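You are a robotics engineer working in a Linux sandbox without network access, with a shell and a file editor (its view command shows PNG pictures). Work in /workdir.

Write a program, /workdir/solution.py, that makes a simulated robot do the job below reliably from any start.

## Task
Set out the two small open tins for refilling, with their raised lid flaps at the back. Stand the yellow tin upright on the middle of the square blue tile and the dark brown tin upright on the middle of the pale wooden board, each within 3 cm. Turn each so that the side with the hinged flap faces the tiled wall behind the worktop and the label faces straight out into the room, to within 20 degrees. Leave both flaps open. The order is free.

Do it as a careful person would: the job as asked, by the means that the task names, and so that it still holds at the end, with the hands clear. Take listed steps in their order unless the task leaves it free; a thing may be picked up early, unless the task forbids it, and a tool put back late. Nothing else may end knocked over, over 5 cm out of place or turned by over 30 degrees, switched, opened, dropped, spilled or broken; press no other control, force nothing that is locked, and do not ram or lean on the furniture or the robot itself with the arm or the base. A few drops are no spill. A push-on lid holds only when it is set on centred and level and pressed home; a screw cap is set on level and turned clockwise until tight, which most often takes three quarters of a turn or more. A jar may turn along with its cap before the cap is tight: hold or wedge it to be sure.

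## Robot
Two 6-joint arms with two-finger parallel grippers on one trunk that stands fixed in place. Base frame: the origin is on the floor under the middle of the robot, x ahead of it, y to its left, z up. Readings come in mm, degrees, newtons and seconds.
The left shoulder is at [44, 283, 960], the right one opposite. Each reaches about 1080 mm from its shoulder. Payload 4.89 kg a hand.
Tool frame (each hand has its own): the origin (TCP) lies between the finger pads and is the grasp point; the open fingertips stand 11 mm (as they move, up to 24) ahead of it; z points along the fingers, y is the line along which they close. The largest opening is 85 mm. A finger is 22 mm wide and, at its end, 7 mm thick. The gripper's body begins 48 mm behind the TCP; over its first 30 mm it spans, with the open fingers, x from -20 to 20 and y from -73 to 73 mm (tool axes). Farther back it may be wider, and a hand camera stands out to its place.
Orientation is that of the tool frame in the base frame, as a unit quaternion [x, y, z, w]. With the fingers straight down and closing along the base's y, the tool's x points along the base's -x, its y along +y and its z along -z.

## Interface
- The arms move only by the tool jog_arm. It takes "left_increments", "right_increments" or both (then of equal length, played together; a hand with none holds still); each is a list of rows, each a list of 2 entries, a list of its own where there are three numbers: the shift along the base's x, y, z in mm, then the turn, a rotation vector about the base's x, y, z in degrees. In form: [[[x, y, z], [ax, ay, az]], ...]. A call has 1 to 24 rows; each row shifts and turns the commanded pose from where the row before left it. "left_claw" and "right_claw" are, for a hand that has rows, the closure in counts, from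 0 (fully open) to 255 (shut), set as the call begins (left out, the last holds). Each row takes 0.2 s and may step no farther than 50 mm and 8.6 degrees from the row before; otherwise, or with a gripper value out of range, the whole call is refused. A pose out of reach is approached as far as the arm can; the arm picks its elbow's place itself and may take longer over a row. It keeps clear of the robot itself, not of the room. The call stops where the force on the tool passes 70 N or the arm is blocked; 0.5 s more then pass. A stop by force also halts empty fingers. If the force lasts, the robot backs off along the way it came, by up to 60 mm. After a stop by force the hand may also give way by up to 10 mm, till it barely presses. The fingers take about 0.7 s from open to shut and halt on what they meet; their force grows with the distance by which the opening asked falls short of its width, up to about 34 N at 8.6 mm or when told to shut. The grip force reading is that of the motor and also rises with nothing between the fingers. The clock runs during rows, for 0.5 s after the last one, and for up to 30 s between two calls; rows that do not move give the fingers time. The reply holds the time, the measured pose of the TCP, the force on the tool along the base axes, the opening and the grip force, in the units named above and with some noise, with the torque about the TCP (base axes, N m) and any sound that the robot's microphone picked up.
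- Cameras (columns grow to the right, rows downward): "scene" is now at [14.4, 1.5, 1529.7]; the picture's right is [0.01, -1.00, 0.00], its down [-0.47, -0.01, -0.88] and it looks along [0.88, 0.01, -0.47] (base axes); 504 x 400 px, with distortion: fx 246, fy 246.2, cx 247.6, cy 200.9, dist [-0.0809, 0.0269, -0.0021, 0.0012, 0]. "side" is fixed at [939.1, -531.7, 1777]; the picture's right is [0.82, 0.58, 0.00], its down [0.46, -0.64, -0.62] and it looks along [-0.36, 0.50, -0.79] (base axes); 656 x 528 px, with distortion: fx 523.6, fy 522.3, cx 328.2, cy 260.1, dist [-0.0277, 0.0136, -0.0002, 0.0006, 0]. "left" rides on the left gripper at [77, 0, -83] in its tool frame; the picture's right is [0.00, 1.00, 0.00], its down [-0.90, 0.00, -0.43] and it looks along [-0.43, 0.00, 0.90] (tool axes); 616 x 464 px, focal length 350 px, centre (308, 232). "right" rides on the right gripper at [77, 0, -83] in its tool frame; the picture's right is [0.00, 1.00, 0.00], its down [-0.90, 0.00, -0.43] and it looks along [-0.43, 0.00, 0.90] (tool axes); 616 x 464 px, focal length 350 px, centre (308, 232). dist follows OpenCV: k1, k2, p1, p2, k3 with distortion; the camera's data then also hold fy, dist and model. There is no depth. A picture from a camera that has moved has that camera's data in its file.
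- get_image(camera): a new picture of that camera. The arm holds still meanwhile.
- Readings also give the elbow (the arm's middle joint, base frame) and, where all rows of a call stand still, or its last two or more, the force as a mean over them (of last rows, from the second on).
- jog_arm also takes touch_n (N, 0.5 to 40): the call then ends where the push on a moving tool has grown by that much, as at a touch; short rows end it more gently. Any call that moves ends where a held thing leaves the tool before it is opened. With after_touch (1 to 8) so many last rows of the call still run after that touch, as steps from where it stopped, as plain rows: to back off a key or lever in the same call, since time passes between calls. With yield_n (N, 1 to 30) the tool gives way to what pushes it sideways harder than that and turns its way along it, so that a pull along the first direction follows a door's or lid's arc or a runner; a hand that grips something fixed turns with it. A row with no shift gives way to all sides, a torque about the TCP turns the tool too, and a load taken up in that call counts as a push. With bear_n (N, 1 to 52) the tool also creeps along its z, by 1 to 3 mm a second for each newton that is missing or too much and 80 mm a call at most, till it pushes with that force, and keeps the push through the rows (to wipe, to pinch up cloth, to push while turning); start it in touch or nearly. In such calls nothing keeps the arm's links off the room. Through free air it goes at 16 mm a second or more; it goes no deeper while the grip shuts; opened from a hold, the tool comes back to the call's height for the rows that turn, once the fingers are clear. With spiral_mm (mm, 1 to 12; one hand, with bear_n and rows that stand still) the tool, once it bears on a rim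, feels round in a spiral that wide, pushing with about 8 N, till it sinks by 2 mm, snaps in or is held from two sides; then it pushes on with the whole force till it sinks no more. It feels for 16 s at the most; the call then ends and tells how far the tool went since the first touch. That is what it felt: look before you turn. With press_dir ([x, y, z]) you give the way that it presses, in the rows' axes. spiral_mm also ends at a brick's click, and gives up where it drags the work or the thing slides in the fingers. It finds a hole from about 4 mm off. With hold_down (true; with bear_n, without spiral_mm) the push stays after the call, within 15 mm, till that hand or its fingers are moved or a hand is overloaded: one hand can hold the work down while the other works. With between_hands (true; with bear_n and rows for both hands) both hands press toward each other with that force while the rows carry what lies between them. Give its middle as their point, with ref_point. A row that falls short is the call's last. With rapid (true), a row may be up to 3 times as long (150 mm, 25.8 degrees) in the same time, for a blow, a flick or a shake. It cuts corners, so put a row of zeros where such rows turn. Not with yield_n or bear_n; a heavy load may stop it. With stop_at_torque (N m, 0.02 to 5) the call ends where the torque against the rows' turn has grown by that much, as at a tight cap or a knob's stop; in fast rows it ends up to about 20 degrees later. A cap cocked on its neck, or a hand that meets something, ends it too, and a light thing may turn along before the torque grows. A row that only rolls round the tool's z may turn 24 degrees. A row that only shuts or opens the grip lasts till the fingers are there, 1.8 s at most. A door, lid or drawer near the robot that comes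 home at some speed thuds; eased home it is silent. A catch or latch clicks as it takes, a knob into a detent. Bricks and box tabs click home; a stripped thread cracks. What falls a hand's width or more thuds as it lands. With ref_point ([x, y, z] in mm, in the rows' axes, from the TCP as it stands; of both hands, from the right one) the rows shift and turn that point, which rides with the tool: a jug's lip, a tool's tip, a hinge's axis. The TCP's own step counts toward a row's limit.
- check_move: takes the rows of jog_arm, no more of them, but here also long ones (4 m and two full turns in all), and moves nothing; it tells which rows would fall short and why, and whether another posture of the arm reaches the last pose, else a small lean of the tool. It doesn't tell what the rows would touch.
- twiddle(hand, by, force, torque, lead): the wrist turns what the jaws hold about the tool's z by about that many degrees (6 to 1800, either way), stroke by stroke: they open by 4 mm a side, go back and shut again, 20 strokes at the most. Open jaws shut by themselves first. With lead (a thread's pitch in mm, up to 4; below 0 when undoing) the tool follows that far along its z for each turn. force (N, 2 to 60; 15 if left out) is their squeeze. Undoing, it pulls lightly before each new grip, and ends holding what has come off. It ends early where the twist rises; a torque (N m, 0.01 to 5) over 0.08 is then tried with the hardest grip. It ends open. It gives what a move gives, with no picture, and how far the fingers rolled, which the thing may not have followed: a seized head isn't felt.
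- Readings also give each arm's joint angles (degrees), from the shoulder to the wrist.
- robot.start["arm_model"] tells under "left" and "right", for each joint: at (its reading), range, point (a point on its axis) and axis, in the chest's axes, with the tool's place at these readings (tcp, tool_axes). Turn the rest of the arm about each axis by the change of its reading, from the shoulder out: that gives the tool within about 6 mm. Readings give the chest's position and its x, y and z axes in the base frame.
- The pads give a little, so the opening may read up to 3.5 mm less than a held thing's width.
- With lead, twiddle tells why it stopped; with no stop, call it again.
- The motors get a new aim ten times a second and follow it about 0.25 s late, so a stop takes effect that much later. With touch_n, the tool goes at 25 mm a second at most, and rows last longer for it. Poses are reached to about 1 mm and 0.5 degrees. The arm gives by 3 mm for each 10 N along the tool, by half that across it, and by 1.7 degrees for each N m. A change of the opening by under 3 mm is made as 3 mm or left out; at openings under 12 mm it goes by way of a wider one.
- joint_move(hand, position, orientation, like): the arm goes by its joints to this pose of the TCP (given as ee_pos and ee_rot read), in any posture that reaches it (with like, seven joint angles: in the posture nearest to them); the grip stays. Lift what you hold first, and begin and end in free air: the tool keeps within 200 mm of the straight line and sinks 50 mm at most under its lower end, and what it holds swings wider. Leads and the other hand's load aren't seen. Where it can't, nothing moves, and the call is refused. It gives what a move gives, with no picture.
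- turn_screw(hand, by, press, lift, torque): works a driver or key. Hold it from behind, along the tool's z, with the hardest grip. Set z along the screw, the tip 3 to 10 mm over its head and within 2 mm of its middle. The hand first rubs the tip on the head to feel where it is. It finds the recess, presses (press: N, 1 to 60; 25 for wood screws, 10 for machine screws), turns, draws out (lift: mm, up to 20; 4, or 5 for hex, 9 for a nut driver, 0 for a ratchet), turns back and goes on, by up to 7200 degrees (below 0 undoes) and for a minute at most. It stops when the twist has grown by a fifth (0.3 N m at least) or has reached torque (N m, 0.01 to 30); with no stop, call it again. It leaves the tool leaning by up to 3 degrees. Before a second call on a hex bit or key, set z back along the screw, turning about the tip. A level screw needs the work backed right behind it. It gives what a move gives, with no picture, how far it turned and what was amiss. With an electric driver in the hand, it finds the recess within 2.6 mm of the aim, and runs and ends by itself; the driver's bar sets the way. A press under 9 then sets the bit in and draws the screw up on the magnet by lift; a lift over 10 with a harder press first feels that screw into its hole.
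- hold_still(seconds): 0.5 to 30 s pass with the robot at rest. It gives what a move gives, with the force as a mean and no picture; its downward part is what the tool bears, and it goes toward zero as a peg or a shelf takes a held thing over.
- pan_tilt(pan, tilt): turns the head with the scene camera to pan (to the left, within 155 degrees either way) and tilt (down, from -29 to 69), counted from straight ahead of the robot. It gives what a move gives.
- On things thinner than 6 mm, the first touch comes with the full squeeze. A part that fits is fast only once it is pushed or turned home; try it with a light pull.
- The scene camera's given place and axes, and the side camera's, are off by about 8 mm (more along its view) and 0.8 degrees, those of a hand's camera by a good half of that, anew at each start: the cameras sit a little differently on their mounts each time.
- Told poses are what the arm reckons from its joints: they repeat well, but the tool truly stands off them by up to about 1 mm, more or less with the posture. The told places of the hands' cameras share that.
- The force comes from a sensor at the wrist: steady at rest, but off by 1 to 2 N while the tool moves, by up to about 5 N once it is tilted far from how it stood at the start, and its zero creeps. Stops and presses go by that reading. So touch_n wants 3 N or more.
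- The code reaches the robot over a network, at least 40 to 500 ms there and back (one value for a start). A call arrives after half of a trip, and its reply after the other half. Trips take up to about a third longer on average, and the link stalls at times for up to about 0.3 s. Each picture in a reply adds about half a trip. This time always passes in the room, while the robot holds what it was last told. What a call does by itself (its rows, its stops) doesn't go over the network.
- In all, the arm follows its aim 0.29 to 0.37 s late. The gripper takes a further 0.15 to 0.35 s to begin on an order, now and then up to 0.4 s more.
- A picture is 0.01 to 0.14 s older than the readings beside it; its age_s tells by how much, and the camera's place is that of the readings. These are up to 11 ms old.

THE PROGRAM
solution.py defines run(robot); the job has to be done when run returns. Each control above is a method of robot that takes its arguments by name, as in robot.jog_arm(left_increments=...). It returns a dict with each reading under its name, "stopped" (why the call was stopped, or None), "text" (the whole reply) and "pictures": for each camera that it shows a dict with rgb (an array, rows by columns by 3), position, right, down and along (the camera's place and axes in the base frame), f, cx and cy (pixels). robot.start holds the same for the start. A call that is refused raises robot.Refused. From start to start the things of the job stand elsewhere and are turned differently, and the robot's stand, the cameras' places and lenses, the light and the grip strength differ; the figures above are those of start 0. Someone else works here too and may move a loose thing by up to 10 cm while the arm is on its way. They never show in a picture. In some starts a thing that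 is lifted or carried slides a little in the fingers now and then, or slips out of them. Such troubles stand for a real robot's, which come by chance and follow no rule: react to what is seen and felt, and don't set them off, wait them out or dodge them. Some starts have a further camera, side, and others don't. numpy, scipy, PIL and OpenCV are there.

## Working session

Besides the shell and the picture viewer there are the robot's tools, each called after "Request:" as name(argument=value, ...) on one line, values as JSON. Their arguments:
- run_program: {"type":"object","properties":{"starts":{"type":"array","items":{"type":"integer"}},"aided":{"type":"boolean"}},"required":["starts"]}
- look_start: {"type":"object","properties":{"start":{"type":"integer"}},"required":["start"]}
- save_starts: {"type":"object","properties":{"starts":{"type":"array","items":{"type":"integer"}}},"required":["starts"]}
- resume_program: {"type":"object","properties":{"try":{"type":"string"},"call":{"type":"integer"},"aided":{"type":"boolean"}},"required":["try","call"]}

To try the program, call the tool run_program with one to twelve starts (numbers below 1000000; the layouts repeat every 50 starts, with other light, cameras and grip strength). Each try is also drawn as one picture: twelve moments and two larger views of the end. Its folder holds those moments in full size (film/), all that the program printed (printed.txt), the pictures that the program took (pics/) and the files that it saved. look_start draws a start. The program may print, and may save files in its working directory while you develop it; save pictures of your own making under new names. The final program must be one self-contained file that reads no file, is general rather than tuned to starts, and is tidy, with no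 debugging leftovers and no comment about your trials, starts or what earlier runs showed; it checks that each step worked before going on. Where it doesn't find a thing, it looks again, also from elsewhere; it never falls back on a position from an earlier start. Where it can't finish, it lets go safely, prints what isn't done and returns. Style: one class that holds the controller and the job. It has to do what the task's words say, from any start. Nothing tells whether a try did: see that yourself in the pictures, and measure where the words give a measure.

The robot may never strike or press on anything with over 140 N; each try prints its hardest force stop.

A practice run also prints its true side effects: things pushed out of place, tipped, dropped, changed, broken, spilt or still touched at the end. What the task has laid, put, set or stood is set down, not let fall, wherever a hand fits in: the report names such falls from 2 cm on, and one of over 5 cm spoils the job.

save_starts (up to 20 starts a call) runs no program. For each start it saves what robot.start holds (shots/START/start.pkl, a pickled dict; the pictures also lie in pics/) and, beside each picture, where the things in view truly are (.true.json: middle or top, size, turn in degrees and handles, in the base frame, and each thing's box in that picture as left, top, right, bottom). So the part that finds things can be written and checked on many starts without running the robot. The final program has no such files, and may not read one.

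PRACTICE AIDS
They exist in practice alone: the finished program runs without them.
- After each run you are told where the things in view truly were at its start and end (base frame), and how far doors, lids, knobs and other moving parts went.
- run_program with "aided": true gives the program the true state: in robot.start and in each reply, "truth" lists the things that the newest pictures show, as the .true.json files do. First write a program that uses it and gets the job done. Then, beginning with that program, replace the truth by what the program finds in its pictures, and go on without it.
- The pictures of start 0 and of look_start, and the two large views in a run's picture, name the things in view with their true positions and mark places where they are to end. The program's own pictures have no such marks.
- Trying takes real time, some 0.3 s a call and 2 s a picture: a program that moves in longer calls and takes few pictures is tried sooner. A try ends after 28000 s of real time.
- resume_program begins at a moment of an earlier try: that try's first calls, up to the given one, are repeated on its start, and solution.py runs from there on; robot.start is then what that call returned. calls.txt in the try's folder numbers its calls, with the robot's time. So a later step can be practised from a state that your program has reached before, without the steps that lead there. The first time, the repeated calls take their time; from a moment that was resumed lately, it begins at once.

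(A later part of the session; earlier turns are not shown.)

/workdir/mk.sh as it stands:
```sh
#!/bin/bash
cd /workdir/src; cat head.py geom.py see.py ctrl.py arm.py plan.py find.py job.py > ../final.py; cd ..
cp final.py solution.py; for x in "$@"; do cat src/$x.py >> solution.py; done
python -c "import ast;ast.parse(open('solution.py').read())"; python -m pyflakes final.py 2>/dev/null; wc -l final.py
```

```bash
cd /workdir && ./mk.sh && cat solution.py | sed -n 1,430p
```

```text
836 final.py
"""Stand two open tins on a tile and a board, with their flaps toward the wall.

A tin is wider than the jaws, so it is pinched by one wall at the rim. The hand
may lean within that wall's plane, which is how far places are reached.

Lengths are in mm and angles in degrees, in the base frame. The pose of a thing
is [x, y, z, heading]: the middle of its foot and, for a tin, the direction in
which its hinge lies. A tool pose is a pair (position, rotation matrix).
"""

from collections import namedtuple
from itertools import product

import cv2
import numpy as np
from scipy.spatial.transform import Rotation

Errand = namedtuple("Errand", "tin base hand")
Grip = namedtuple("Grip", "position rotation out")
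Plan = namedtuple("Plan", "cost grip route")
Shape = namedtuple("Shape", "points normals tangents looks lean")
View = namedtuple("View", "position projection fields looks free")
Fit = namedtuple("Fit", "pose lean score margin weakest")

ERRANDS = (Errand("yellow tin", "tile", "right"), Errand("brown tin", "board", "left"))

# The things. In a tin's own frame x points to the hinge and z up from the foot.
WORKTOP_Z = 900.0
FREE_STRIP = 215.0  # appliances stand farther than this behind the worktop's front edge
SLAB_HALF = {"tile": (75.0, 75.0), "board": (125.0, 100.0)}
SLAB_THICKNESS = 12.0
TIN_DEPTH, TIN_WIDTH = 45.0, 52.5  # from the middle to the walls
TIN_HEIGHT = 110.0
TIN_WEIGHT = 2.6  # newtons
LABEL_MIDDLE, LABEL_HALF = 52.5, (37.0, 17.5)
FLAP_LENGTH, FLAP_LEAN = 90.0, 15.0  # the lean is backward from upright, at the flap's stop
UP = np.array([0.0, 0.0, 1.0])
HINGE = np.array([TIN_DEPTH + 2, 0.0, TIN_HEIGHT + 1])
FLAP_UP = np.array([np.sin(np.radians(FLAP_LEAN)), 0.0, np.cos(np.radians(FLAP_LEAN))])
TIN_OUTLINE = np.array(
    list(product((-TIN_DEPTH, 0, TIN_DEPTH), (-TIN_WIDTH, 0, TIN_WIDTH), (0, TIN_HEIGHT)))
    + [HINGE + FLAP_LENGTH * FLAP_UP + [0, y, 0] for y in (-TIN_WIDTH, 0, TIN_WIDTH)]
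)

# The hand as balls (x, y, z, radius in the tool frame), with the jaws half open.
HAND_BALLS = np.array(
    [[0, side * y, z, r] for side in (1, -1)
     for y, z, r in ((25, 13, 12), (26, -8, 13), (36, -32, 19), (50, -62, 19), (20, -85, 20))]
    + [[0, 0, z, 40] for z in (-135, -175, -215)]
    + [[25, 0, -115, 14], [55, 0, -113, 10], [80, 0, -98, 18], [-44, 0, -98, 18], [-44, 0, -110, 18]],
    dtype=float,
)
PAD_MIDDLE, PAD_HALF = -11.0, (11.0, 17.5)  # of an open finger's pad: its place along z; half its width and length
PAD_PLATE = (4.3, 2.6)  # the pale plate behind a pad: how far its middle lies from the pad's face; half its thickness
FINGERTIP = 22.0  # ahead of the TCP, with the jaws shut
CLAW_OPEN, CLAW_HALF, CLAW_SHUT = 0, 135, 255
ROLL_LIMIT, REACH_MARGIN = 170.0, 10.0

# Handling.
CLEARANCE, ROOM = 7.0, 18.0  # between hand and tin: the least, and what is preferred
GRIP_DEPTH = 12.0  # of the TCP under the rim
HOVER = 48.0  # over the grip: the fingertips are then clear of the rim
CARRY_Z = WORKTOP_Z + 58.0  # of the foot: a tin that slides to the fingertips clears a slab, one that drops lands flat
TRAVEL_Z = WORKTOP_Z + 265.0  # of the TCP: over the flaps
REGRIP_COST = 50.0  # a move that costs more is weighed against two moves
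NEAR_ENOUGH, SQUARE_ENOUGH = 15.0, 9.0  # these leave a margin for the cameras' errors
MOST_TRIES = 14  # for each tin

# Seeing. A look holds ranges of log(red / green), log(green / blue) and log(brightness): matt, and with a sheen.
LOOKS = {
    "yellow tin": [((-0.05, 0.55), (0.42, 2.0), (3.9, 6.0)), ((0.05, 0.45), (0.16, 2.0), (4.8, 6.0))],
    "yellow tin inside": [((0.15, 1.3), (0.35, 2.5), (2.0, 6.0))],
    "brown tin": [((0.07, 0.31), (0.02, 0.25), (3.2, 4.8)), ((-0.04, 0.2), (-0.04, 0.13), (4.3, 5.2))],
    "brown tin inside": [((-0.05, 0.7), (-0.1, 0.55), (0.0, 3.3)), ((0.0, 0.33), (-0.02, 0.27), (0.0, 4.6))],
    "label": [((-0.15, 0.18), (-0.12, 0.3), (4.5, 6.0))],
    "pad": [((-0.15, 0.15), (-0.15, 0.15), (3.0, 4.6))],
    "pad plate": [((-0.15, 0.15), (-0.15, 0.15), (4.5, 5.6))],
    "tile": [((-1.0, 0.24), (-1.0, 0.0), (3.3, 5.0))],
    "board": [((0.12, 0.36), (0.23, 0.44), (3.8, 5.2))],
    "worktop": [((0.28, 0.85), (0.05, 0.45), (2.7, 4.2))],
    "worktop front": [((0.3, 1.2), (0.2, 1.2), (4.0, 5.6))],
}
LOOK_BLUR = (0.05, 0.05, 0.25)  # how softly those ranges end
FAINT_EDGE = 0.035  # the slope of log colour for each pixel that counts as half an edge
LEANS = (FLAP_LEAN, 7.0, -1.0, -10.0, -20.0, -32.0, -45.0)  # of a flap, as far as they are told apart
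LOOKOUT_SHIFTS = ((0, 0, 0), (-40, 190, 0), (-40, -190, 0), (50, 0, 40))


# ---------------------------------------------------------------- geometry

def wrap(angle):
    return (angle + 180.0) % 360.0 - 180.0


def unit(vectors):
    return vectors / np.linalg.norm(vectors, axis=-1, keepdims=True)


def turn_about(axis, angles):
    """Rotation matrices about the axis 'x', 'y' or 'z', shaped like the angles."""
    angles = np.asarray(angles, dtype=float)
    matrices = Rotation.from_euler(axis, angles.reshape(-1, 1), degrees=True).as_matrix()
    return matrices.reshape(angles.shape + (3, 3))


def place(poses, points):
    """Points (n, 3) of a thing's own frame in the base frame, for poses (..., 4)."""
    poses = np.asarray(poses, dtype=float)
    return points @ np.swapaxes(turn_about("z", poses[..., 3]), -1, -2) + poses[..., None, :3]


def tool_at(poses, grip, raised=0.0):
    """Tool poses for a grip on a tin at these poses (all broadcast), drawn out by so much."""
    turn = turn_about("z", poses[..., 3])
    local = grip.position + np.asarray(raised)[..., None] * grip.out
    return poses[..., :3] + (turn @ local[..., None])[..., 0], turn @ grip.rotation


def box_distance(points, middle, half):
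    return np.linalg.norm(np.maximum(np.abs(points - middle) - half, 0.0), axis=-1)


def slab_distance(name, slab, point):
    """How far beside a tile or board at the pose slab a point lies."""
    return box_distance(((point[:3] - slab[:3]) @ turn_about("z", slab[3]))[:2], 0, SLAB_HALF[name])


def tin_distance(pose, points):
    """Distance of points from the four walls and the raised flap of a tin."""
    local = (points - pose[:3]) @ turn_about("z", pose[3])
    folded = np.concatenate([np.abs(local[..., :2]), local[..., 2:]], axis=-1)
    on_flap = (local - HINGE) @ turn_about("y", FLAP_LEAN)
    waist, reach = TIN_HEIGHT / 2, FLAP_LENGTH / 2 + 5
    return np.minimum.reduce([
        box_distance(folded, [TIN_DEPTH, 0, waist], [1, TIN_WIDTH, waist]),
        box_distance(folded, [0, TIN_WIDTH, waist], [TIN_DEPTH, 1, waist]),
        box_distance(on_flap, [0, 0, reach], [3, TIN_WIDTH, reach]),
    ])


def hand_balls(tool):
    return HAND_BALLS[:, :3] @ np.swapaxes(tool[1], -1, -2) + tool[0][..., None, :]


def hand_clearance(tool, tins):
    """Smallest gap between the hand and any of these tins, for each tool pose."""
    balls = hand_balls(tool)
    gaps = [(tin_distance(tin, balls) - HAND_BALLS[:, 3]).min(axis=-1) for tin in tins]
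    return np.minimum.reduce(gaps + [np.full(balls.shape[:-2], np.inf)])


def tin_grips():
    """Every pinch at which the hand clears the tin, stacked in one Grip, and their costs.

    The flap is pinched only as a last resort: it brings a far tin within reach
    when it hides the walls from the hand.
    """
    back, left = np.eye(3)[:2]
    rim = TIN_HEIGHT * UP
    near = (0, 9, -9, 18, -18)
    edges = (
        (rim - (TIN_DEPTH - 1) * back, left, UP, near, 0.0),
        (rim + (TIN_WIDTH - 1) * left + 6 * back, back, UP, near, 1.0),
        (rim - (TIN_WIDTH - 1) * left + 6 * back, back, UP, near, 1.0),
        (HINGE + FLAP_LENGTH * FLAP_UP, left, FLAP_UP, (32, -32), 45.0),
    )
    grips, costs = [], []
    for middle, along, out, shifts, cost in edges:
        for shift, lean, flip in product(shifts, np.arange(-45, 46, 7.5), (1, -1)):
            sin, cos = np.sin(np.radians(lean)), np.cos(np.radians(lean))
            z, x = sin * along - cos * out, flip * (cos * along + sin * out)
            grip = Grip(middle + shift * along - GRIP_DEPTH * out, np.column_stack([x, np.cross(z, x), z]), out)
            way_in = hand_balls(tool_at(np.zeros(4), grip, np.linspace(0, HOVER, 4)))
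            gaps = tin_distance(np.zeros(4), way_in) - HAND_BALLS[:, 3]
            if gaps.min() >= CLEARANCE:
                behind_fingers = gaps[:, HAND_BALLS[:, 2] < -20].min()
                grips.append(grip)
                costs.append(cost + 0.3 * abs(lean) + 0.6 * abs(shift) + 1.2 * max(0.0, ROOM - behind_fingers))
    return Grip(*(np.array(column) for column in zip(*grips))), np.array(costs)


def polyline(corners, step=22.0, turn=5.5):
    """Evenly spaced poses along straight legs between these poses."""
    poses = [corners[0][None]]
    for start, end in zip(corners[:-1], corners[1:]):
        count = int(np.ceil(max(np.linalg.norm((end - start)[:3]) / step, abs(end[3] - start[3]) / turn)))
        poses.append(np.linspace(start, end, count + 1)[1:])
    return np.concatenate(poses)


# ---------------------------------------------------------------- seeing
#
# A thing is a set of flat panels. It is found where a picture has edges along
# the panels' borders, and smooth surfaces of the right colour within them.

def panel(middle, along, up, look, spacing):
    """Border and face samples of a rectangle with these half sides, which faces along x up."""
    normal = np.cross(along, up)
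    counts = [max(2, round(2 * np.linalg.norm(half) / spacing)) for half in (along, up)]
    across, upward = (np.linspace(-half, half, 2 * count + 1)[1::2] for half, count in zip((along, up), counts))
    borders = [(middle + 0.92 * step + side * other, normal, steps[1] - steps[0])
               for steps, other in ((across, up), (upward, along)) for side in (1, -1) for step in steps]
    faces = [(middle + one + two, normal / np.prod(counts), list(LOOKS).index(look))
             for one, two in product(across, upward) if look]
    return borders, faces


def make_shape(panels, shown, lean=None):
    """Join panels, of whose area one usually sees the share shown."""
    borders, faces = (sum(column, []) for column in zip(*panels))
    points, normals, extras = zip(*borders, *faces)
    area = shown * np.linalg.norm(normals[len(borders):], axis=1).sum()
    return Shape(np.float32(points), np.float32(normals / area), np.float32(extras[:len(borders)]),
                 np.float32(extras[len(borders):]), lean)


def tin_shape(name, spacing, lean=FLAP_LEAN):
    back, left = np.diag([TIN_DEPTH - 0.5, TIN_WIDTH - 0.5, 0.0])[:2]
    waist = TIN_HEIGHT / 2 * UP
    borders, faces = panel(waist - back, -left, waist, name, spacing)
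    beside_label = [face for face in faces if abs(face[0][2] - LABEL_MIDDLE) > LABEL_HALF[1] + 4]
    panels = [(borders, beside_label),
              panel(2 * waist, back, left, name + " inside", spacing),
              panel(LABEL_MIDDLE * UP - back, -LABEL_HALF[0] * unit(left), LABEL_HALF[1] * UP, "label", spacing)]
    panels += [panel(waist + out, along, waist, name, spacing)
               for out, along in ((back, left), (left, -back), (-left, back))]
    outer, _, up = turn_about("y", lean).T
    half = FLAP_LENGTH / 2 * up
    panels += [panel(HINGE + half + 3 * side * outer, side * left, half, name, spacing) for side in (1, -1)]
    return make_shape(panels, 0.28, lean)


def slab_shape(name, spacing):
    along, across = np.diag(SLAB_HALF[name] + (0.0,))[:2]
    waist = SLAB_THICKNESS / 2 * UP
    sides = [panel(waist + out, side, waist, None, spacing)
             for out, side in ((along, across), (across, -along), (-along, -across), (-across, along))]
    return make_shape([panel(2 * waist, along, across, name, spacing)] + sides, 0.5)


def edge_shape(spacing):
    """A stretch of the worktop's front edge; x points to the wall."""
    back, left, down = np.diag([20.0, 300.0, -15.0])
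    borders, faces = panel(down, left, down, "worktop front", spacing)
    upper_edge = [border for border in borders if border[0][2] == 0]
    return make_shape([(upper_edge, faces), ([], panel(back, back / 2, left, "worktop", spacing)[1])], 0.4)


def pads_shape(rotation, opening):
    """The two open finger pads about the TCP, for a tool that is turned by this rotation."""
    x, y, z = rotation.T
    panels = []
    for side in (y, -y):
        middle = opening / 2 * side + PAD_MIDDLE * z
        along = PAD_HALF[1] * np.cross(x, side)
        panels += [panel(middle, PAD_HALF[0] * x, along, "pad", 3),
                   panel(middle + PAD_HALF[0] * x + PAD_PLATE[0] * side, PAD_PLATE[1] * side, along, "pad plate", 3)]
    return make_shape(panels, 0.4)


def colour_cast(picture):
    """The tint of a hand camera at its lookout, where grey fingers and the wall fill the last rows."""
    rows = np.float32(picture["rgb"][-len(picture["rgb"]) // 8:]).reshape(-1, 3) + 1
    rows = rows[rows.max(axis=1) <= np.median(rows.max(axis=1))]
    return np.median(rows / rows.mean(axis=1, keepdims=True), axis=0)


def make_view(picture, cast, scale=1.0):
    """A picture made ready for matching: its edge directions, sharp to blurred, and a map for each look."""
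    rgb = cv2.resize(np.float32(picture["rgb"]) / cast, None, fx=scale, fy=scale, interpolation=cv2.INTER_AREA)
    red, green, blue = np.moveaxis(np.log(cv2.GaussianBlur(rgb, (0, 0), 0.9) + 6), -1, 0)
    tones = np.dstack([red - green, green - blue, (red + green + blue) / 3])
    across, down = (cv2.Sobel(tones * np.float32([2, 1, 1]), cv2.CV_32F, *order, scale=1 / 8)
                    for order in ((1, 0), (0, 1)))
    field = np.dstack([(down ** 2 - across ** 2).sum(-1), -2 * (across * down).sum(-1)])
    field /= (across ** 2 + down ** 2).sum(-1, keepdims=True) + FAINT_EDGE ** 2
    fields = [cv2.GaussianBlur(field, (0, 0), blur) for blur in (0.7, 1.5, 3.0)]

    tones = cv2.GaussianBlur(tones, (0, 0), 1.0)
    rough = cv2.GaussianBlur(np.linalg.norm(fields[0], axis=-1), (0, 0), 1.5)
    looks = [np.max([(np.minimum(tones - low, high - tones) / LOOK_BLUR).min(-1)
                     for low, high in map(np.transpose, ranges)], axis=0).clip(-1, 1) + 1.5 * (0.3 - rough)
             for ranges in LOOKS.values()]

    lens = np.array([[picture["f"], 0, picture["cx"]], [0, picture["f"], picture["cy"]], [0, 0, 1 / scale]])
    axes = np.array([picture["right"], picture["down"], picture["along"]])
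    free = np.pad(np.ones(np.subtract(red.shape, 4), np.uint8), 2)
    return View(np.array(picture["position"]), scale * lens @ axes, fields, np.float32(np.vstack(looks)), free)


def pixels(view, points):
    image = (points - view.position) @ view.projection.T
    return image[:, :2] / np.maximum(image[:, 2:], 10.0)


def hide(view, hulls):
    """The view without what lies in or behind the convex hulls of these sets of points."""
    free = view.free.copy()
    for points in hulls:
        outline = cv2.convexHull(np.int32(pixels(view, points)))
        cv2.fillConvexPoly(free, outline, 0)
        cv2.polylines(free, [outline], True, 0, 8)
    return view._replace(free=free)


def finger_hulls(tool, opening):
    corners = np.array([[x, opening / 2 + y, z] for x in (-13, 13)
                        for y, z in ((-3, 22), (10, 22), (-3, -35), (37, -35))])
    return [corners * [1, side, 1] @ tool[1].T + tool[0] for side in (1, -1)]


def support(view, shape, poses, blur):
    """For each pose: how well the picture agrees with it (about -1 to 1), and how much of it shows."""
    turn = turn_about("z", poses[:, 3])
    eye = np.float32((view.position - poses[:, :3])[:, None] @ turn)[:, 0]
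    lens = np.float32(view.projection @ turn).transpose(1, 0, 2)
    u, v, depth = lens @ shape.points.T - (lens * eye).sum(-1, keepdims=True)
    depth = np.maximum(depth, 10.0)
    u, v = u / depth, v / depth
    seen = np.maximum(eye @ shape.normals.T - (shape.normals * shape.points).sum(1), 0)
    seen *= cv2.remap(view.free, u, v, cv2.INTER_NEAREST)
    if shape.lean is not None:
        near, far = (np.float32((points - HINGE) @ turn_about("y", shape.lean)).T for points in (shape.points, eye))
        share = near[0] / (near[0] - far[0, :, None] + 1e-3)
        aside, up = (near[k] + share * (far[k, :, None] - near[k]) for k in (1, 2))
        seen *= (share < 0) | (share > 1) | (np.abs(aside) > TIN_WIDTH) | (up < 0) | (up > FLAP_LENGTH)
    border, face = np.s_[:, :len(shape.tangents)], np.s_[:, len(shape.tangents):]

    du, dv, slope = lens @ shape.tangents.T
    du, dv = du - u[border] * slope, dv - v[border] * slope
    length = np.sqrt(du * du + dv * dv) + 1e-3
    field = cv2.remap(view.fields[blur], u[border], v[border], cv2.INTER_LINEAR)
    aligned = (field[..., 0] * (du * du - dv * dv) + field[..., 1] * 2 * du * dv) / length ** 2
    length *= seen[border] > 0
    edges = (length * aligned).sum(1) / (length.sum(1) + 1e-3)

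    matched = cv2.remap(view.looks, u[face], v[face] + shape.looks * len(view.free), cv2.INTER_NEAREST)
    area = seen[face] / np.linalg.norm(eye - shape.points.mean(0), axis=1, keepdims=True)
    colours = (area * matched).sum(1) / (area.sum(1) + 1e-3)
    return 0.65 * edges + 0.35 * colours, area.sum(1) / 2 + (seen[border] > 0).mean(1)


def pooled(agreement, shown):
    """One score from several views (first axis); it grows with how much of the thing they show."""
    return 1.35 * (agreement * shown).mean(0) / (shown.mean(0) + 0.35)


def evidence(views, shape, poses, blur=0):
    batches = np.array_split(poses, len(poses) // 1000 + 1)
    table = np.array([np.hstack([support(view, shape, batch, blur) for batch in batches]) for view in views])
    return pooled(table[:, 0], table[:, 1])


def climb(view, shape, poses, freedom=(1, 1, 0, 0.8)):
    """From each of these poses to the nearest best fit in one view; freedom scales the steps of a pose's parts."""
    moves = np.array(list(product(*((0, part, -part) if part else (0,) for part in freedom))))
    for step, blur in ((6.0, 2), (6.0, 2), (3.0, 1), (3.0, 1), (1.5, 0), (1.5, 0)):
        tried = poses[:, None] + step * moves
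        scores = evidence([view], shape, tried.reshape(-1, 4), blur).reshape(len(poses), -1)
        poses = tried[np.arange(len(poses)), scores.argmax(1)]
    return poses


def differ(poses, pose, period=360.0):
    """Whether poses are clearly other than this one, for a thing that repeats after so many degrees."""
    offset = poses - pose
    turn = wrap(offset[..., 3] * 360 / period) * period / 360
    return (np.hypot(offset[..., 0], offset[..., 1]) > 28) | (np.abs(turn) > 22)


def pose_grid(*ranges):
    return np.stack(np.meshgrid(*ranges), axis=-1).reshape(-1, len(ranges))


def locate(views, rough_shape, shapes, grid, period=360.0):
    """The best fit of one of the shapes to all views, searched from a grid of poses.

    Each view is fitted by itself at the end, as a camera's told place is a little off.
    """
    rest = grid[np.argsort(-evidence(views, rough_shape, grid, blur=2))[:3000]]
    seeds = []
    while len(rest) and len(seeds) < 24:
        seeds.append(rest[0])
        rest = rest[differ(rest, rest[0], period)]
    fits = []
    for shape in shapes:
        poses = np.array([climb(view, shape, np.array(seeds)) for view in views])
        agreement, shown = np.swapaxes([support(view, shape, each, 0) for view, each in zip(views, poses)], 0, 1)
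        alone = pooled(agreement[None], shown[None])
        weights = alone.clip(1e-3)[..., None] ** 3
        scores = pooled(agreement, shown) - (0.02 if shape is not shapes[0] else 0.0)
        fits += [Fit(pose, shape.lean, score, 0.0, weakest)
                 for pose, score, weakest in zip((weights * poses).sum(0) / weights.sum(0), scores, alone.min(0))]
    best = max(fits, key=lambda fit: fit.score)
    rival = max((fit.score for fit in fits if differ(fit.pose, best.pose, period)), default=0.0)
    return best._replace(margin=best.score - rival)


def is_sure(fit):
    return fit.score > 0.45 and fit.margin > 0.08


def mount_error(picture, cast, tool, opening):
    """How far a hand camera stands from its told place (tool axes), from where it shows the open fingers."""
    view, shape = make_view(picture, cast, 0.5), pads_shape(tool[1], opening)
    axes = np.array([picture["right"], picture["down"], picture["along"]])
    shifts = pose_grid(np.arange(-16, 17, 2.0), np.arange(-16, 17, 2.0), np.arange(-30, 31, 3.0)) @ axes
    grid = np.pad(tool[0] + shifts, ((0, 0), (0, 1)))
    seeds = grid[np.argsort(-evidence([view], shape, grid, blur=2))[:16]]
    poses = climb(view, shape, seeds, freedom=(0.25, 0.25, 0.25, 0))
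    scores = evidence([view], shape, poses)
    return (tool[0] - poses[scores.argmax(), :3]) @ tool[1] if scores.max() > 0.7 else np.zeros(3)


class TinSetter:
    """The controller and the job."""

    def __init__(self, robot):
        self.robot = robot
        self.state = robot.start
        self.arms = {hand: self.measure_arm(hand) for hand in ("left", "right")}
        self.grips, self.grip_costs = tin_grips()
        self.casts, self.mounts = {}, {}  # of each hand's camera
        self.things, self.leans = {}, {}  # the poses and the flaps' leans as last seen
        self.front = self.wall_heading = None
        self.tries = dict.fromkeys(ERRANDS, 0)
        self.faults = dict.fromkeys(ERRANDS, "it was not looked at")

    # ------------------------------------------------------------ motion
```

```bash
cd /workdir && cat solution.py | sed -n 430,840p
```

```text
    def tool(self, hand):
        return (np.array(self.state[hand + "_ee_pos"], dtype=float),
                Rotation.from_quat(self.state[hand + "_ee_rot"]).as_matrix())

    def follow(self, hand, path, **options):
        """Run through the poses of a path after its first one; False if a call was stopped."""
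        for first in range(1, len(path[0]), 24):
            now = self.tool(hand)
            positions = np.vstack([now[0], path[0][first:first + 24]])
            rotations = Rotation.from_matrix(np.vstack([now[1][None], path[1][first:first + 24]]))
            shifts = np.diff(positions, axis=0)
            turns = (rotations[1:] * rotations[:-1].inv()).as_rotvec(degrees=True)
            shifts *= 49.0 / np.maximum(np.linalg.norm(shifts, axis=1, keepdims=True), 49.0)
            turns *= 8.5 / np.maximum(np.linalg.norm(turns, axis=1, keepdims=True), 8.5)
            rows = np.stack([shifts, turns], axis=1).tolist()
            self.state = self.robot.jog_arm(**{hand + "_increments": rows}, **options)
            if self.state["stopped"]:
                return False
        return True

    def move(self, hand, end, step=40.0, **options):
        return self.follow(hand, self.sweep(hand, self.tool(hand), end, step), **options)

    def set_jaws(self, hand, claw):
        still = [[[0.0, 0.0, 0.0], [0.0, 0.0, 0.0]]] * 3
        self.state = self.robot.jog_arm(**{hand + "_increments": still, hand + "_claw": claw})

    def load(self, hand):
        """Downward force on the tool at rest."""
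        self.state = self.robot.hold_still(seconds=0.6)
        return -self.state[hand + "_mean force"][2]

    def holds(self, hand):
        return 1.2 < self.state[hand + "_grip_width"] < 14.0

    def go_to_lookout(self, hand, shift=(0.0, 0.0, 0.0)):
        """Put the open hand high before its half of the worktop."""
        position = np.add([580.0, 200.0 if hand == "left" else -300.0, WORKTOP_Z + 480], shift)
        return self.move(hand, (position, turn_about("y", 164.0)), **{hand + "_claw": CLAW_OPEN})

    # ------------------------------------------------------------ the arms' reach

    def measure_arm(self, hand):
        """Shoulder place and link lengths, from the robot's own arm model."""
        model = self.robot.start["arm_model"][hand]
        point, axis = np.array(model["point"]), np.array(model["axis"])

        def link(inner, outer):
            return np.linalg.norm(np.cross(point[outer] - point[inner], axis[1]))

        return {
            "shoulder": point[0] + self.robot.start["chest position"],
            "offset": (point[6] - point[0]) @ axis[1],
            "length": link(1, 3) + link(3, 4),
            "wrist": abs((point[6] - point[5]) @ axis[5]),
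            "tool": abs((model["tcp"] - point[5]) @ axis[6]),
        }

    def wrist_frame(self, hand, position, fingers):
        """Spare reach, and the tool's axes at zero wrist roll, for a TCP place and finger direction."""
        arm = self.arms[hand]
        wrist = position - arm["tool"] * fingers - arm["shoulder"]
        radius = np.maximum(np.hypot(wrist[..., 0], wrist[..., 1]), abs(arm["offset"]))
        bearing = np.arctan2(wrist[..., 1], wrist[..., 0]) - np.arcsin(arm["offset"] / radius)
        across = np.stack([-np.sin(bearing), np.cos(bearing), np.zeros_like(bearing)], axis=-1)
        ahead = unit(np.cross(fingers, across))
        span = np.linalg.norm(wrist - arm["wrist"] * ahead - arm["offset"] * across, axis=-1)
        axes = np.stack(np.broadcast_arrays(-ahead, np.cross(ahead, fingers), fingers), axis=-1)
        return arm["length"] - span, axes

    def reach(self, hand, tool):
        """Spare reach and wrist roll at these tool poses."""
        spare, axes = self.wrist_frame(hand, tool[0], tool[1][..., 2])
        rolled = np.swapaxes(axes, -1, -2) @ tool[1]
        return spare, np.degrees(np.arctan2(rolled[..., 1, 0], rolled[..., 0, 0]))

    def sweep(self, hand, start, end, step=40.0, turn=6.5):
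        """Tool path along a straight line, the wrist rolling the way that its joint allows."""
        rolls = [self.reach(hand, tool)[1] for tool in (start, end)]
        tilt = np.degrees(np.arccos(np.clip(start[1][:, 2] @ end[1][:, 2], -1, 1)))
        angle = np.hypot(tilt, rolls[1] - rolls[0])
        count = int(np.ceil(max(np.linalg.norm(end[0] - start[0]) / step, angle / turn, 1)))
        positions = np.linspace(start[0], end[0], count + 1)
        fingers = unit(np.linspace(start[1][:, 2], end[1][:, 2], count + 1))
        axes = self.wrist_frame(hand, positions, fingers)[1]
        return positions, axes @ turn_about("z", np.linspace(*rolls, count + 1))

    # ------------------------------------------------------------ planning

    def other_tins(self, errand):
        return [self.things[e.tin] for e in ERRANDS if e != errand and e.tin in self.things]

    def gap_to_slabs(self, point):
        gaps = [slab_distance(name, self.things[name], point) for name in SLAB_HALF if name in self.things]
        return min(gaps, default=np.inf)

    def foot_height(self, point):
        return WORKTOP_Z + (SLAB_THICKNESS if self.gap_to_slabs(point) == 0 else 0.0)

    def gateway(self, errand, tool, pose):
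        """The place over the flaps with the freest straight line to a tool pose by a tin, and whether it is free."""
        position, rotation = tool
        home = unit((self.arms[errand.hand]["shoulder"] - position) * [1, 1, 0])
        ways = np.array(list(product((0, 30, 60, 90, 120, 160), (0, 50, -50, 100, -100, 150, -150))))
        tops = position + ways @ np.array([home, np.cross(UP, home)])
        tops[:, 2] = max(TRAVEL_Z, position[2])
        lines = (np.linspace(tops, position, 12), rotation)
        spare, roll = self.reach(errand.hand, lines)
        gap = hand_clearance(lines, [pose] + self.other_tins(errand))
        faults = (np.maximum(CLEARANCE - gap, 0).sum(0) + np.maximum(REACH_MARGIN - spare, 0).sum(0)
                  + 100 * ((np.abs(roll).max(0) > ROLL_LIMIT) | (np.ptp(roll, axis=0) > 90)))
        best = np.argmin(1000 * faults + 5 * np.maximum(ROOM - gap, 0).sum(0) + np.hypot(*ways.T))
        return (tops[best], rotation), faults[best] == 0

    def carry_routes(self, start, target):
        """Tin paths at carrying height, each with a cost. Long ones keep to the free front strip."""
        short = wrap(target[3] - start[3])
        nearest = np.clip(min(start[0], target[0]), self.front + 95, self.front + 135)
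        for swing in (short, short - 360 * np.sign(short))[:1 + (abs(short) > 120)]:
            first = np.array([start[0], start[1], CARRY_Z, start[3]])
            last = np.array([target[0], target[1], CARRY_Z, start[3] + swing])
            extra = 0.05 * abs(swing)
            if (np.hypot(*(last - first)[:2]) < 110 or max(start[0], target[0]) < self.front + 135
                    or (start[0] > target[0] + 40 and abs(start[1] - target[1]) < 260)):
                yield extra, polyline([first, last])
            for lane, detour in ((nearest, 4.0), (self.front + 90, 8.0)):
                corners = [first, np.r_[lane, first[1:]], np.r_[lane, last[1:]], last]
                yield extra + detour, polyline(corners)

    def plan_move(self, errand, start, target):
        """The cheapest grip and route that take the tin from start to target in one go, or None."""
        grips = Grip(*(column[:, None] for column in self.grips))
        others = self.other_tins(errand)
        options = []
        for extra, route in self.carry_routes(start, target):
            if any(tin_distance(tin, place(route, TIN_OUTLINE)).min() < 2 * CLEARANCE for tin in others):
                continue
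            poses = np.vstack([start, route, target])
            tool = tool_at(poses, grips, np.r_[HOVER, np.zeros(len(route)), HOVER])
            spare, roll = self.reach(errand.hand, tool)
            spare = spare.min(axis=1)
            roll = np.abs(np.unwrap(roll, period=360, axis=1)).max(axis=1)
            for index in np.flatnonzero((spare >= REACH_MARGIN) & (roll <= ROLL_LIMIT)):
                path = (tool[0][index], tool[1][index])
                gap = hand_clearance(path, others).min()
                depth = (hand_balls(path)[..., 0] + HAND_BALLS[:, 3]).max(axis=1)
                intrusion = (depth - np.maximum(self.front + FREE_STRIP, poses[:, 0] + 60)).max()
                if gap >= 2 * CLEARANCE:
                    cost = (self.grip_costs[index] + extra + 0.5 * max(0.0, 35 - spare[index]) + max(0.0, intrusion)
                            + 0.5 * max(0.0, roll[index] - 150) + 0.5 * max(0.0, 35 - gap))
                    options.append(Plan(cost, Grip(*(column[index] for column in self.grips)), route))
        for plan in sorted(options, key=lambda option: option.cost)[:12]:
            if all(self.gateway(errand, tool_at(pose, plan.grip, HOVER), pose)[1] for pose in (start, target)):
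                return plan
        return None

    def resting_places(self, errand):
        """Places near the front where the tin can stand flat for a change of grip."""
        tin, base = self.things[errand.tin], self.things[errand.base]
        spots = [self.goal(errand)[:3]]
        low, high = sorted((tin[1], base[1]))
        for depth, y in product((95, 135), np.arange(low, high + 250, 35.0)):
            spot = np.array([self.front + depth, y, WORKTOP_Z])
            if self.gap_to_slabs(spot) > 80:
                spots.append(spot)
        spots.sort(key=lambda spot: np.linalg.norm(spot - tin[:3]) + np.linalg.norm(spot - base[:3]))
        return spots[:4]

    def plan(self, errand):
        """The next move of a tin: to its goal, or else to where a better grip can be taken."""
        start, goal = self.things[errand.tin], self.goal(errand)
        best = self.plan_move(errand, start, goal)
        best_cost = best.cost if best else np.inf
        if best_cost < REGRIP_COST:
            return best
        for spot, swing in product(self.resting_places(errand), (0, 60, -60, 110, -110)):
            rest = np.r_[spot, goal[3] + swing]
            first = self.plan_move(errand, start, rest)
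            second = first and self.plan_move(errand, rest, goal)
            if second and first.cost + second.cost + REGRIP_COST / 2 < best_cost:
                best, best_cost = first, first.cost + second.cost + REGRIP_COST / 2
        return best

    def goal(self, errand):
        return np.r_[self.things[errand.base][:2], WORKTOP_Z + SLAB_THICKNESS, self.wall_heading]

    # ------------------------------------------------------------ finding things

    def look(self, hand, scale=1.0, at_lookout=False):
        """A view from a hand's camera, without the fingers. At a lookout the camera is calibrated first."""
        picture = self.robot.get_image(camera=hand)["pictures"][hand]
        tool, opening = self.tool(hand), self.state[hand + "_grip_width"]
        if at_lookout:
            self.casts[hand] = colour_cast(picture)
            self.mounts[hand] = mount_error(picture, self.casts[hand], tool, opening)
        view = make_view(picture, self.casts[hand], scale)
        return hide(view._replace(position=view.position + tool[1] @ self.mounts[hand]), finger_hulls(tool, opening))

    def go_near(self, hand, pose, bearing):
        """Aim the hand's camera at a pose from close by, well above flaps and appliances."""
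        turn = turn_about("z", bearing)
        position = np.r_[pose[:2], WORKTOP_Z + 360] - 130 * turn[:, 0]
        position[:2] = np.clip(position[:2], [500, -650], [self.front + FREE_STRIP, 650])
        return self.move(hand, (position, turn @ turn_about("y", 160.0)))

    def search_grid(self, view, step, z, headings):
        return pose_grid(self.front + np.arange(20, 480, step), view.position[1] + np.arange(-450, 450, step),
                         z, headings)

    def find_front_edge(self, view):
        """The wall runs along the worktop's front edge, which also bounds the search for things."""
        shape = edge_shape(20)
        grid = pose_grid(np.arange(480.0, 850.0, 4.0), 0.7 * view.position[1], WORKTOP_Z, np.arange(-15, 16, 1.5))
        fit = locate([view], shape, [shape], grid)
        if fit.score > 0.5:
            self.front, self.wall_heading = fit.pose[0], fit.pose[3]
        return self.front is not None

    def find_tin(self, name, views, grid):
        return locate(views, tin_shape(name, 38), [tin_shape(name, 22, lean) for lean in LEANS], grid)

    def find_base(self, errand, views, tin):
        hulls = [place(pose, TIN_OUTLINE) for pose in [tin] + self.other_tins(errand)]
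        period = 180.0 if np.ptp(SLAB_HALF[errand.base]) else 90.0
        grid = self.search_grid(views[0], 12.0, WORKTOP_Z, np.arange(0, period, 7.5))
        return locate([hide(view, hulls) for view in views], slab_shape(errand.base, 30),
                      [slab_shape(errand.base, 12)], grid, period)

    def survey(self, errand):
        """Find a tin and its base, looking from ever new places until two views agree."""
        hand = errand.hand
        for shift in LOOKOUT_SHIFTS:
            self.go_to_lookout(hand, shift)
            views = [self.look(hand, at_lookout=True)]
            if not self.find_front_edge(views[0]):
                continue
            grid = self.search_grid(views[0], 14.0, WORKTOP_Z + SLAB_THICKNESS / 2, np.arange(-180, 180, 12.0))
            tin = self.find_tin(errand.tin, views, grid)
            for bearing in (0, 35, -35):
                self.go_near(hand, tin.pose, bearing)
                views.append(self.look(hand))
                tin = self.find_tin(errand.tin, views[-2:], grid)
                if not is_sure(tin) or tin.weakest < 0.35:
                    continue
                base = self.find_base(errand, [views[0], views[-1]], tin.pose)
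                if is_sure(base):
                    self.things[errand.base] = base.pose
                    tin.pose[2] = self.foot_height(tin.pose)
                    tin = self.find_tin(errand.tin, views[-2:], tin.pose[None])
                    self.things[errand.tin], self.leans[errand.tin] = tin.pose, tin.lean
                    return True
        return False

    def spot(self, errand, guess):
        """Look for the tin from just above it; True if it is seen, and its pose is then noted."""
        near = np.arange(-112.0, 113.0, 7.0)
        grid = guess + pose_grid(near, near, 0.0, np.arange(-24, 25, 6.0))
        rough, fine = (tin_shape(errand.tin, spacing, self.leans[errand.tin]) for spacing in (22, 12))
        fit = locate([self.look(errand.hand, scale=0.5)], rough, [fine], grid)
        seen = fit.score > (0.35 if differ(fit.pose, guess) else 0.2)
        self.things[errand.tin] = fit.pose if seen else guess
        return seen

    # ------------------------------------------------------------ handling a tin

    def approach(self, errand, plan):
        """Hover over the grip; the route fitted to where the tin is seen from there, or None if it has moved."""
        hand, start = errand.hand, self.things[errand.tin]
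        hover = tool_at(start, plan.grip, HOVER)
        if not (self.move(hand, self.gateway(errand, hover, start)[0], **{hand + "_claw": CLAW_HALF})
                and self.move(hand, hover, 25) and self.spot(errand, start)):
            return None
        offset = self.things[errand.tin] - start
        if np.linalg.norm(offset[:2]) > 22 or abs(offset[3]) > 12:
            return None
        return plan.route + np.linspace(offset, 0.0, len(plan.route))

    def pick_up(self, errand, grip):
        """Pinch the tin and lift it to carrying height; True if its whole weight then hangs in the fingers."""
        hand, start = errand.hand, self.things[errand.tin]
        pinch = tool_at(start, grip)
        self.move(hand, tool_at(start, grip, HOVER), 15)
        self.move(hand, pinch, 10, touch_n=5)
        if np.linalg.norm(self.tool(hand)[0] - pinch[0]) > 8:
            return False
        tare = self.load(hand)
        self.set_jaws(hand, CLAW_SHUT)
        return (self.holds(hand) and self.move(hand, (pinch[0] + (CARRY_Z - start[2]) * UP, pinch[1]), 12)
                and self.load(hand) - tare > 0.68 * TIN_WEIGHT and self.holds(hand))

    def let_go(self, hand):
        """Lower what the hand holds until it stands, and part the fingers."""
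        if self.holds(hand):
            position, rotation = self.tool(hand)
            self.move(hand, (position - (CARRY_Z - WORKTOP_Z + 8) * UP, rotation), 5, touch_n=4)
        self.set_jaws(hand, CLAW_HALF)

    def withdraw(self, errand, grip):
        """Draw the empty hand out of the tin, see where that stands, and rise past its flap."""
        hand = errand.hand
        position, rotation = self.tool(hand)
        turn = rotation @ grip.rotation.T
        foot = position - turn @ grip.position
        guess = np.r_[foot[:2], self.foot_height(foot), np.degrees(np.arctan2(turn[1, 0], turn[0, 0]))]
        rise = guess[2] + HOVER - foot[2]
        if rise > 5:
            self.move(hand, (position + rise * turn @ grip.out, rotation), 15)
        self.spot(errand, guess)
        self.move(hand, self.gateway(errand, self.tool(hand), self.things[errand.tin])[0], 25)

    def shift_tin(self, errand, plan):
        """One try at a planned move; True if it went through. Either way the hand ends empty and high."""
        hand = errand.hand
        route = self.approach(errand, plan)
        if route is None:
            print(f"The hand did not meet the {errand.tin} where it was seen; looking again.")
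            self.move(hand, self.gateway(errand, self.tool(hand), self.things[errand.tin])[0], 25)
            return False
        carried = (self.pick_up(errand, plan.grip) and self.follow(hand, tool_at(route, plan.grip), touch_n=8)
                   and self.holds(hand))
        if not carried:
            print(f"The {errand.tin} did not arrive in the fingers; looking again.")
        self.let_go(hand)
        self.withdraw(errand, plan.grip)
        return carried

    def distrust(self, grip):
        """Make a grip that failed, and those like it, dearer, so that the same try is not repeated for ever."""
        alike = ((np.linalg.norm(self.grips.position - grip.position, axis=1) < 12)
                 & ((self.grips.rotation * grip.rotation).sum(axis=(1, 2)) > 2.95))
        self.grip_costs += 4.0 * alike

    def raise_flap(self, errand):
        """Push a flap that has sagged forward back to its stop with the shut fingertips; False if out of reach."""
        hand, pose = errand.hand, self.things[errand.tin]
        sagged, raised = (HINGE + FLAP_LENGTH * turn_about("y", lean)[:, 2]
                          for lean in (self.leans[errand.tin], FLAP_LEAN))
        before, behind = sagged - [42, 0, 18], raised - [17, 0, 18]
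        tips = place(pose, np.array([before + 90 * UP, before, behind, behind - [15, 0, 0], behind + [-15, 0, 70]]))
        for tilt in (0, 15, 30, 45):
            rotation = turn_about("y", 180.0 - tilt)
            stroke = tips - FINGERTIP * rotation[:, 2]
            if self.reach(hand, (stroke, rotation))[0].min() >= REACH_MARGIN:
                self.move(hand, (stroke[0], rotation), **{hand + "_claw": CLAW_SHUT})
                for position, step in zip(stroke[1:], (20, 5, 10, 20)):
                    self.move(hand, (position, rotation), step)
                return True
        return False

    # ------------------------------------------------------------ the job

    def misplacement(self, errand):
        """What is wrong with how a tin stands, or None."""
        offset = self.things[errand.tin] - self.goal(errand)
        distance, turn = np.linalg.norm(offset[:2]), abs(wrap(offset[3]))
        if distance > NEAR_ENOUGH or turn > SQUARE_ENOUGH:
            return f"it stands {distance:.0f} mm from the middle and is turned by {turn:.0f} degrees"
        return None

    def improve(self, errand):
        """Look at a tin and make one try at what is wrong; False if there is nothing to do, or no way."""
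        if not self.survey(errand):
            self.faults[errand] = "it or its place was not found"
            return False
        misplaced, sagged = self.misplacement(errand), self.leans[errand.tin] < 0
        self.faults[errand] = misplaced or ("its flap has sagged" if sagged else None)
        if not self.faults[errand] or self.tries[errand] == MOST_TRIES:
            return False
        self.tries[errand] += 1
        if sagged and self.raise_flap(errand):
            return True
        plan = misplaced and self.plan(errand)
        if plan and not self.shift_tin(errand, plan):
            self.distrust(plan.grip)
        return bool(plan)

    def do_job(self):
        """Work on the tins in turn until both have been looked at, one after the other, with nothing left to do."""
        errand, other = ERRANDS
        self.go_to_lookout(errand.hand)
        self.survey(other)
        self.go_to_lookout(other.hand)
        idle = 0
        while idle < len(ERRANDS):
            if self.improve(errand):
                idle = 0
            else:
                self.go_to_lookout(errand.hand)
                errand, other, idle = other, errand, idle + 1

    def run(self):
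        try:
            self.do_job()
        except self.robot.Refused as refusal:
            print(f"A call was refused: {refusal}")
            for errand in ERRANDS:
                self.let_go(errand.hand)
                position, rotation = self.tool(errand.hand)
                self.move(errand.hand, (np.r_[position[:2], max(position[2], TRAVEL_Z)], rotation), 20)
        for errand, fault in self.faults.items():
            print(f"Not done: the {errand.tin} on the {errand.base}; {fault}." if fault
                  else f"Done: the {errand.tin} stands on the {errand.base}.")


def run(robot):
    TinSetter(robot).run()
```

```bash
cd /workdir && cat src/devlog.py; cat plantest.py; cat loads.py; cat res.py | head -60
```

```text
# ---- development logging
import pickle,builtins,time
LOG=[];OUT=open('dev.txt','w');_p=builtins.print
def print(*a): _p(*a);_p(*a,file=OUT,flush=True)
def dev(*a): _p(*a,file=OUT,flush=True)
np.set_printoptions(precision=2,suppress=True,linewidth=200)
def _wrap(cls,name,after):
    f=getattr(cls,name)
    def g(self,*a,**k):
        r=f(self,*a,**k);after(self,r,*a,**k);return r
    setattr(cls,name,g)
_locate=locate
def locate(views,rough,shapes,grid,period=360.):
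    f=_locate(views,rough,shapes,grid,period)
    dev('      fit',list(LOOKS)[int(rough.looks[0])],len(views),len(grid),f.pose.round(),f.lean,'s %.2f m %.2f w %.2f'%f[2:]);return f
class Spy:
    def __init__(s,r): s._r=r;s.state=r.start
    def __getattr__(s,n):
        a=getattr(s._r,n)
        if n in('jog_arm','hold_still'):
            def g(**k):
                r=a(**k);s.state=r;h='left' if 'left_increments' in k else 'right' if 'right_increments' in k else s.h;s.h=h
                dev('   ',n,h,len(k.get(h+'_increments',[])),{x:y for x,y in k.items() if 'incr' not in x},'t',r['clock'],r[h+'_ee_pos'],'F',r.get(h+'_mean force',r[h+'_wrist_force']),'w',r[h+'_grip_width'],'STOP '+str(r['stopped']) if r['stopped'] else '',*[v for x,v in r.items() if 'sound' in x or 'hear' in x]);return r
            return g
        if n=='get_image':
            def g(camera):
                r=a(camera=camera);p=dict(r['pictures'][camera]);p.update(cam=camera,truth=r.get('truth'),read={k:v for k,v in s.state.items() if k not in('pictures','truth','arm_model')});LOG.append(p)
                dev('    pic',len(LOG)-1,*[(x['name'][:4],x['centre'],x['yaw'],x['tilt']) for x in r.get('truth') or [] if x['name']=='kitchen caddy']);return r
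            return g
        return a
_wrap(TinSetter,'misplacement',lambda s,r,e:dev('CHECK',e.tin,r,s.things.get(e.tin),s.things.get(e.base),s.leans.get(e.tin)))
_wrap(TinSetter,'plan',lambda s,r,e:dev('PLAN',e.tin,r and (round(r.cost),r.grip.position.round(),r.grip.rotation[:,2],r.route[-1].round())))
for _n in('pick_up','raise_flap'): _wrap(TinSetter,_n,lambda s,r,*a,n=_n:dev(n.upper(),r))
_mount=mount_error
def mount_error(*a):
    r=_mount(*a);dev('      mount',r);return r
_run=run
def run(robot):
    try: _run(Spy(robot))
    finally: pickle.dump(LOG,open('log.pkl','wb'))
import json,pickle,time,sys,types
src=open('src/head.py').read()+'''
'''+open('src/geom.py').read()+'''
XX=np.array([[a,b,z] for a,z in((-45,5),(-45,105),(0,105),(45,5),(45,105),(57,155),(68,197)) for b in(-52,0,52)],float)
class T:
'''+open('src/arm.py').read()+open('src/plan.py').read()
exec(src)
t=T();t.robot=types.SimpleNamespace(start=pickle.load(open('shots/0/start.pkl','rb')))
t.arms={h:t.measure_arm(h) for h in('left','right')};print(t.arms)
t.grips,t.grip_costs=tin_grips();print(len(t.grips[0]))
for h in('left','right'):
    s=t.robot.start;print(t.reach(h,(np.array(s[h+'_ee_pos']),Rotation.from_quat(s[h+'_ee_rot']).as_matrix())),s[h+'_joint angles'])
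t.wall_heading=0
E685={}
def desc(g): return 'p%s lean %.0f camx %s'%(g[0][:2].round(),np.degrees(np.arccos(-g[1][2,2]))*np.sign(g[1][0,2]+g[1][1,2]),g[1][:2,0].round(1))
for i in range(30):
    th=[];front=None
    for c in('scene','side'):
        for x in json.load(open(f'shots/{i}/pics/000_{c}.true.json'))['things']:
            if 'lamp' in x['name']: front=x['centre'][0]+26
            if 'lever' in x['name']: front=x['centre'][0]-278
            if 'size' in x and c=='scene': th.append(x)
    t.front=front or 685
    P=lambda x,o:np.array([x['centre'][0],x['centre'][1],900,wrap(x['yaw']+o)])
    t.things={'brown tin':P(th[0],90),'board':P(th[1],0),'yellow tin':P(th[2],90),'tile':P(th[3],0)}
    for e in ERRANDS:
        for k in range(3):
            t0=time.time();p=t.plan(e);dt=time.time()-t0
            if p is None: print(i,e.tin,t.things[e.tin],'NO PLAN',t.goal(e));break
            print(i,t.front,e.tin,t.things[e.tin],'->',p.target.round(),'cost %.0f'%p.cost,desc(p.grip),len(p.route),'%.1fs'%dt)
            t.things[e.tin]=p.target
            if np.allclose(p.target,t.goal(e)):break
import sys,re,glob
for f in sorted(sum([glob.glob(f'runs/{r}_*/dev.txt') for r in sys.argv[1:]],[])):
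    L=open(f).read().split('\n')
    out=[]
    for i,l in enumerate(L):
        if l.startswith('PICK_UP'):
            hs=[x for x in L[max(0,i-4):i] if 'hold_still' in x]
            fz=[float(re.search(r'F \[.*?, .*?, (.*?)\]',x).group(1)) for x in hs]
            w=[re.search(r' w (\S+)',x).group(1) for x in hs]
            nxt=[x for x in L[i+1:i+4] if 'left the tool' in x]
            out.append('%s d=%s w=%s %s'%(l[8:9],'%.2f'%(fz[0]-fz[1]) if len(fz)==2 else '-',w[-1] if w else '','SLIP' if nxt else ''))
    print(f[5:-8],' | '.join(out))
import sys,re,glob
for f in sorted(sum([glob.glob(f'runs/{r}_*/') for r in sys.argv[1:]],[])):
    print(f, open(f+'printed.txt').read()[-300:])
```

```bash
cd /workdir && ./mk.sh devlog && tail -5 solution.py
```

```text
836 final.py
    r=_mount(*a);dev('      mount',r);return r
_run=run
def run(robot):
    try: _run(Spy(robot))
    finally: pickle.dump(LOG,open('log.pkl','wb'))
```

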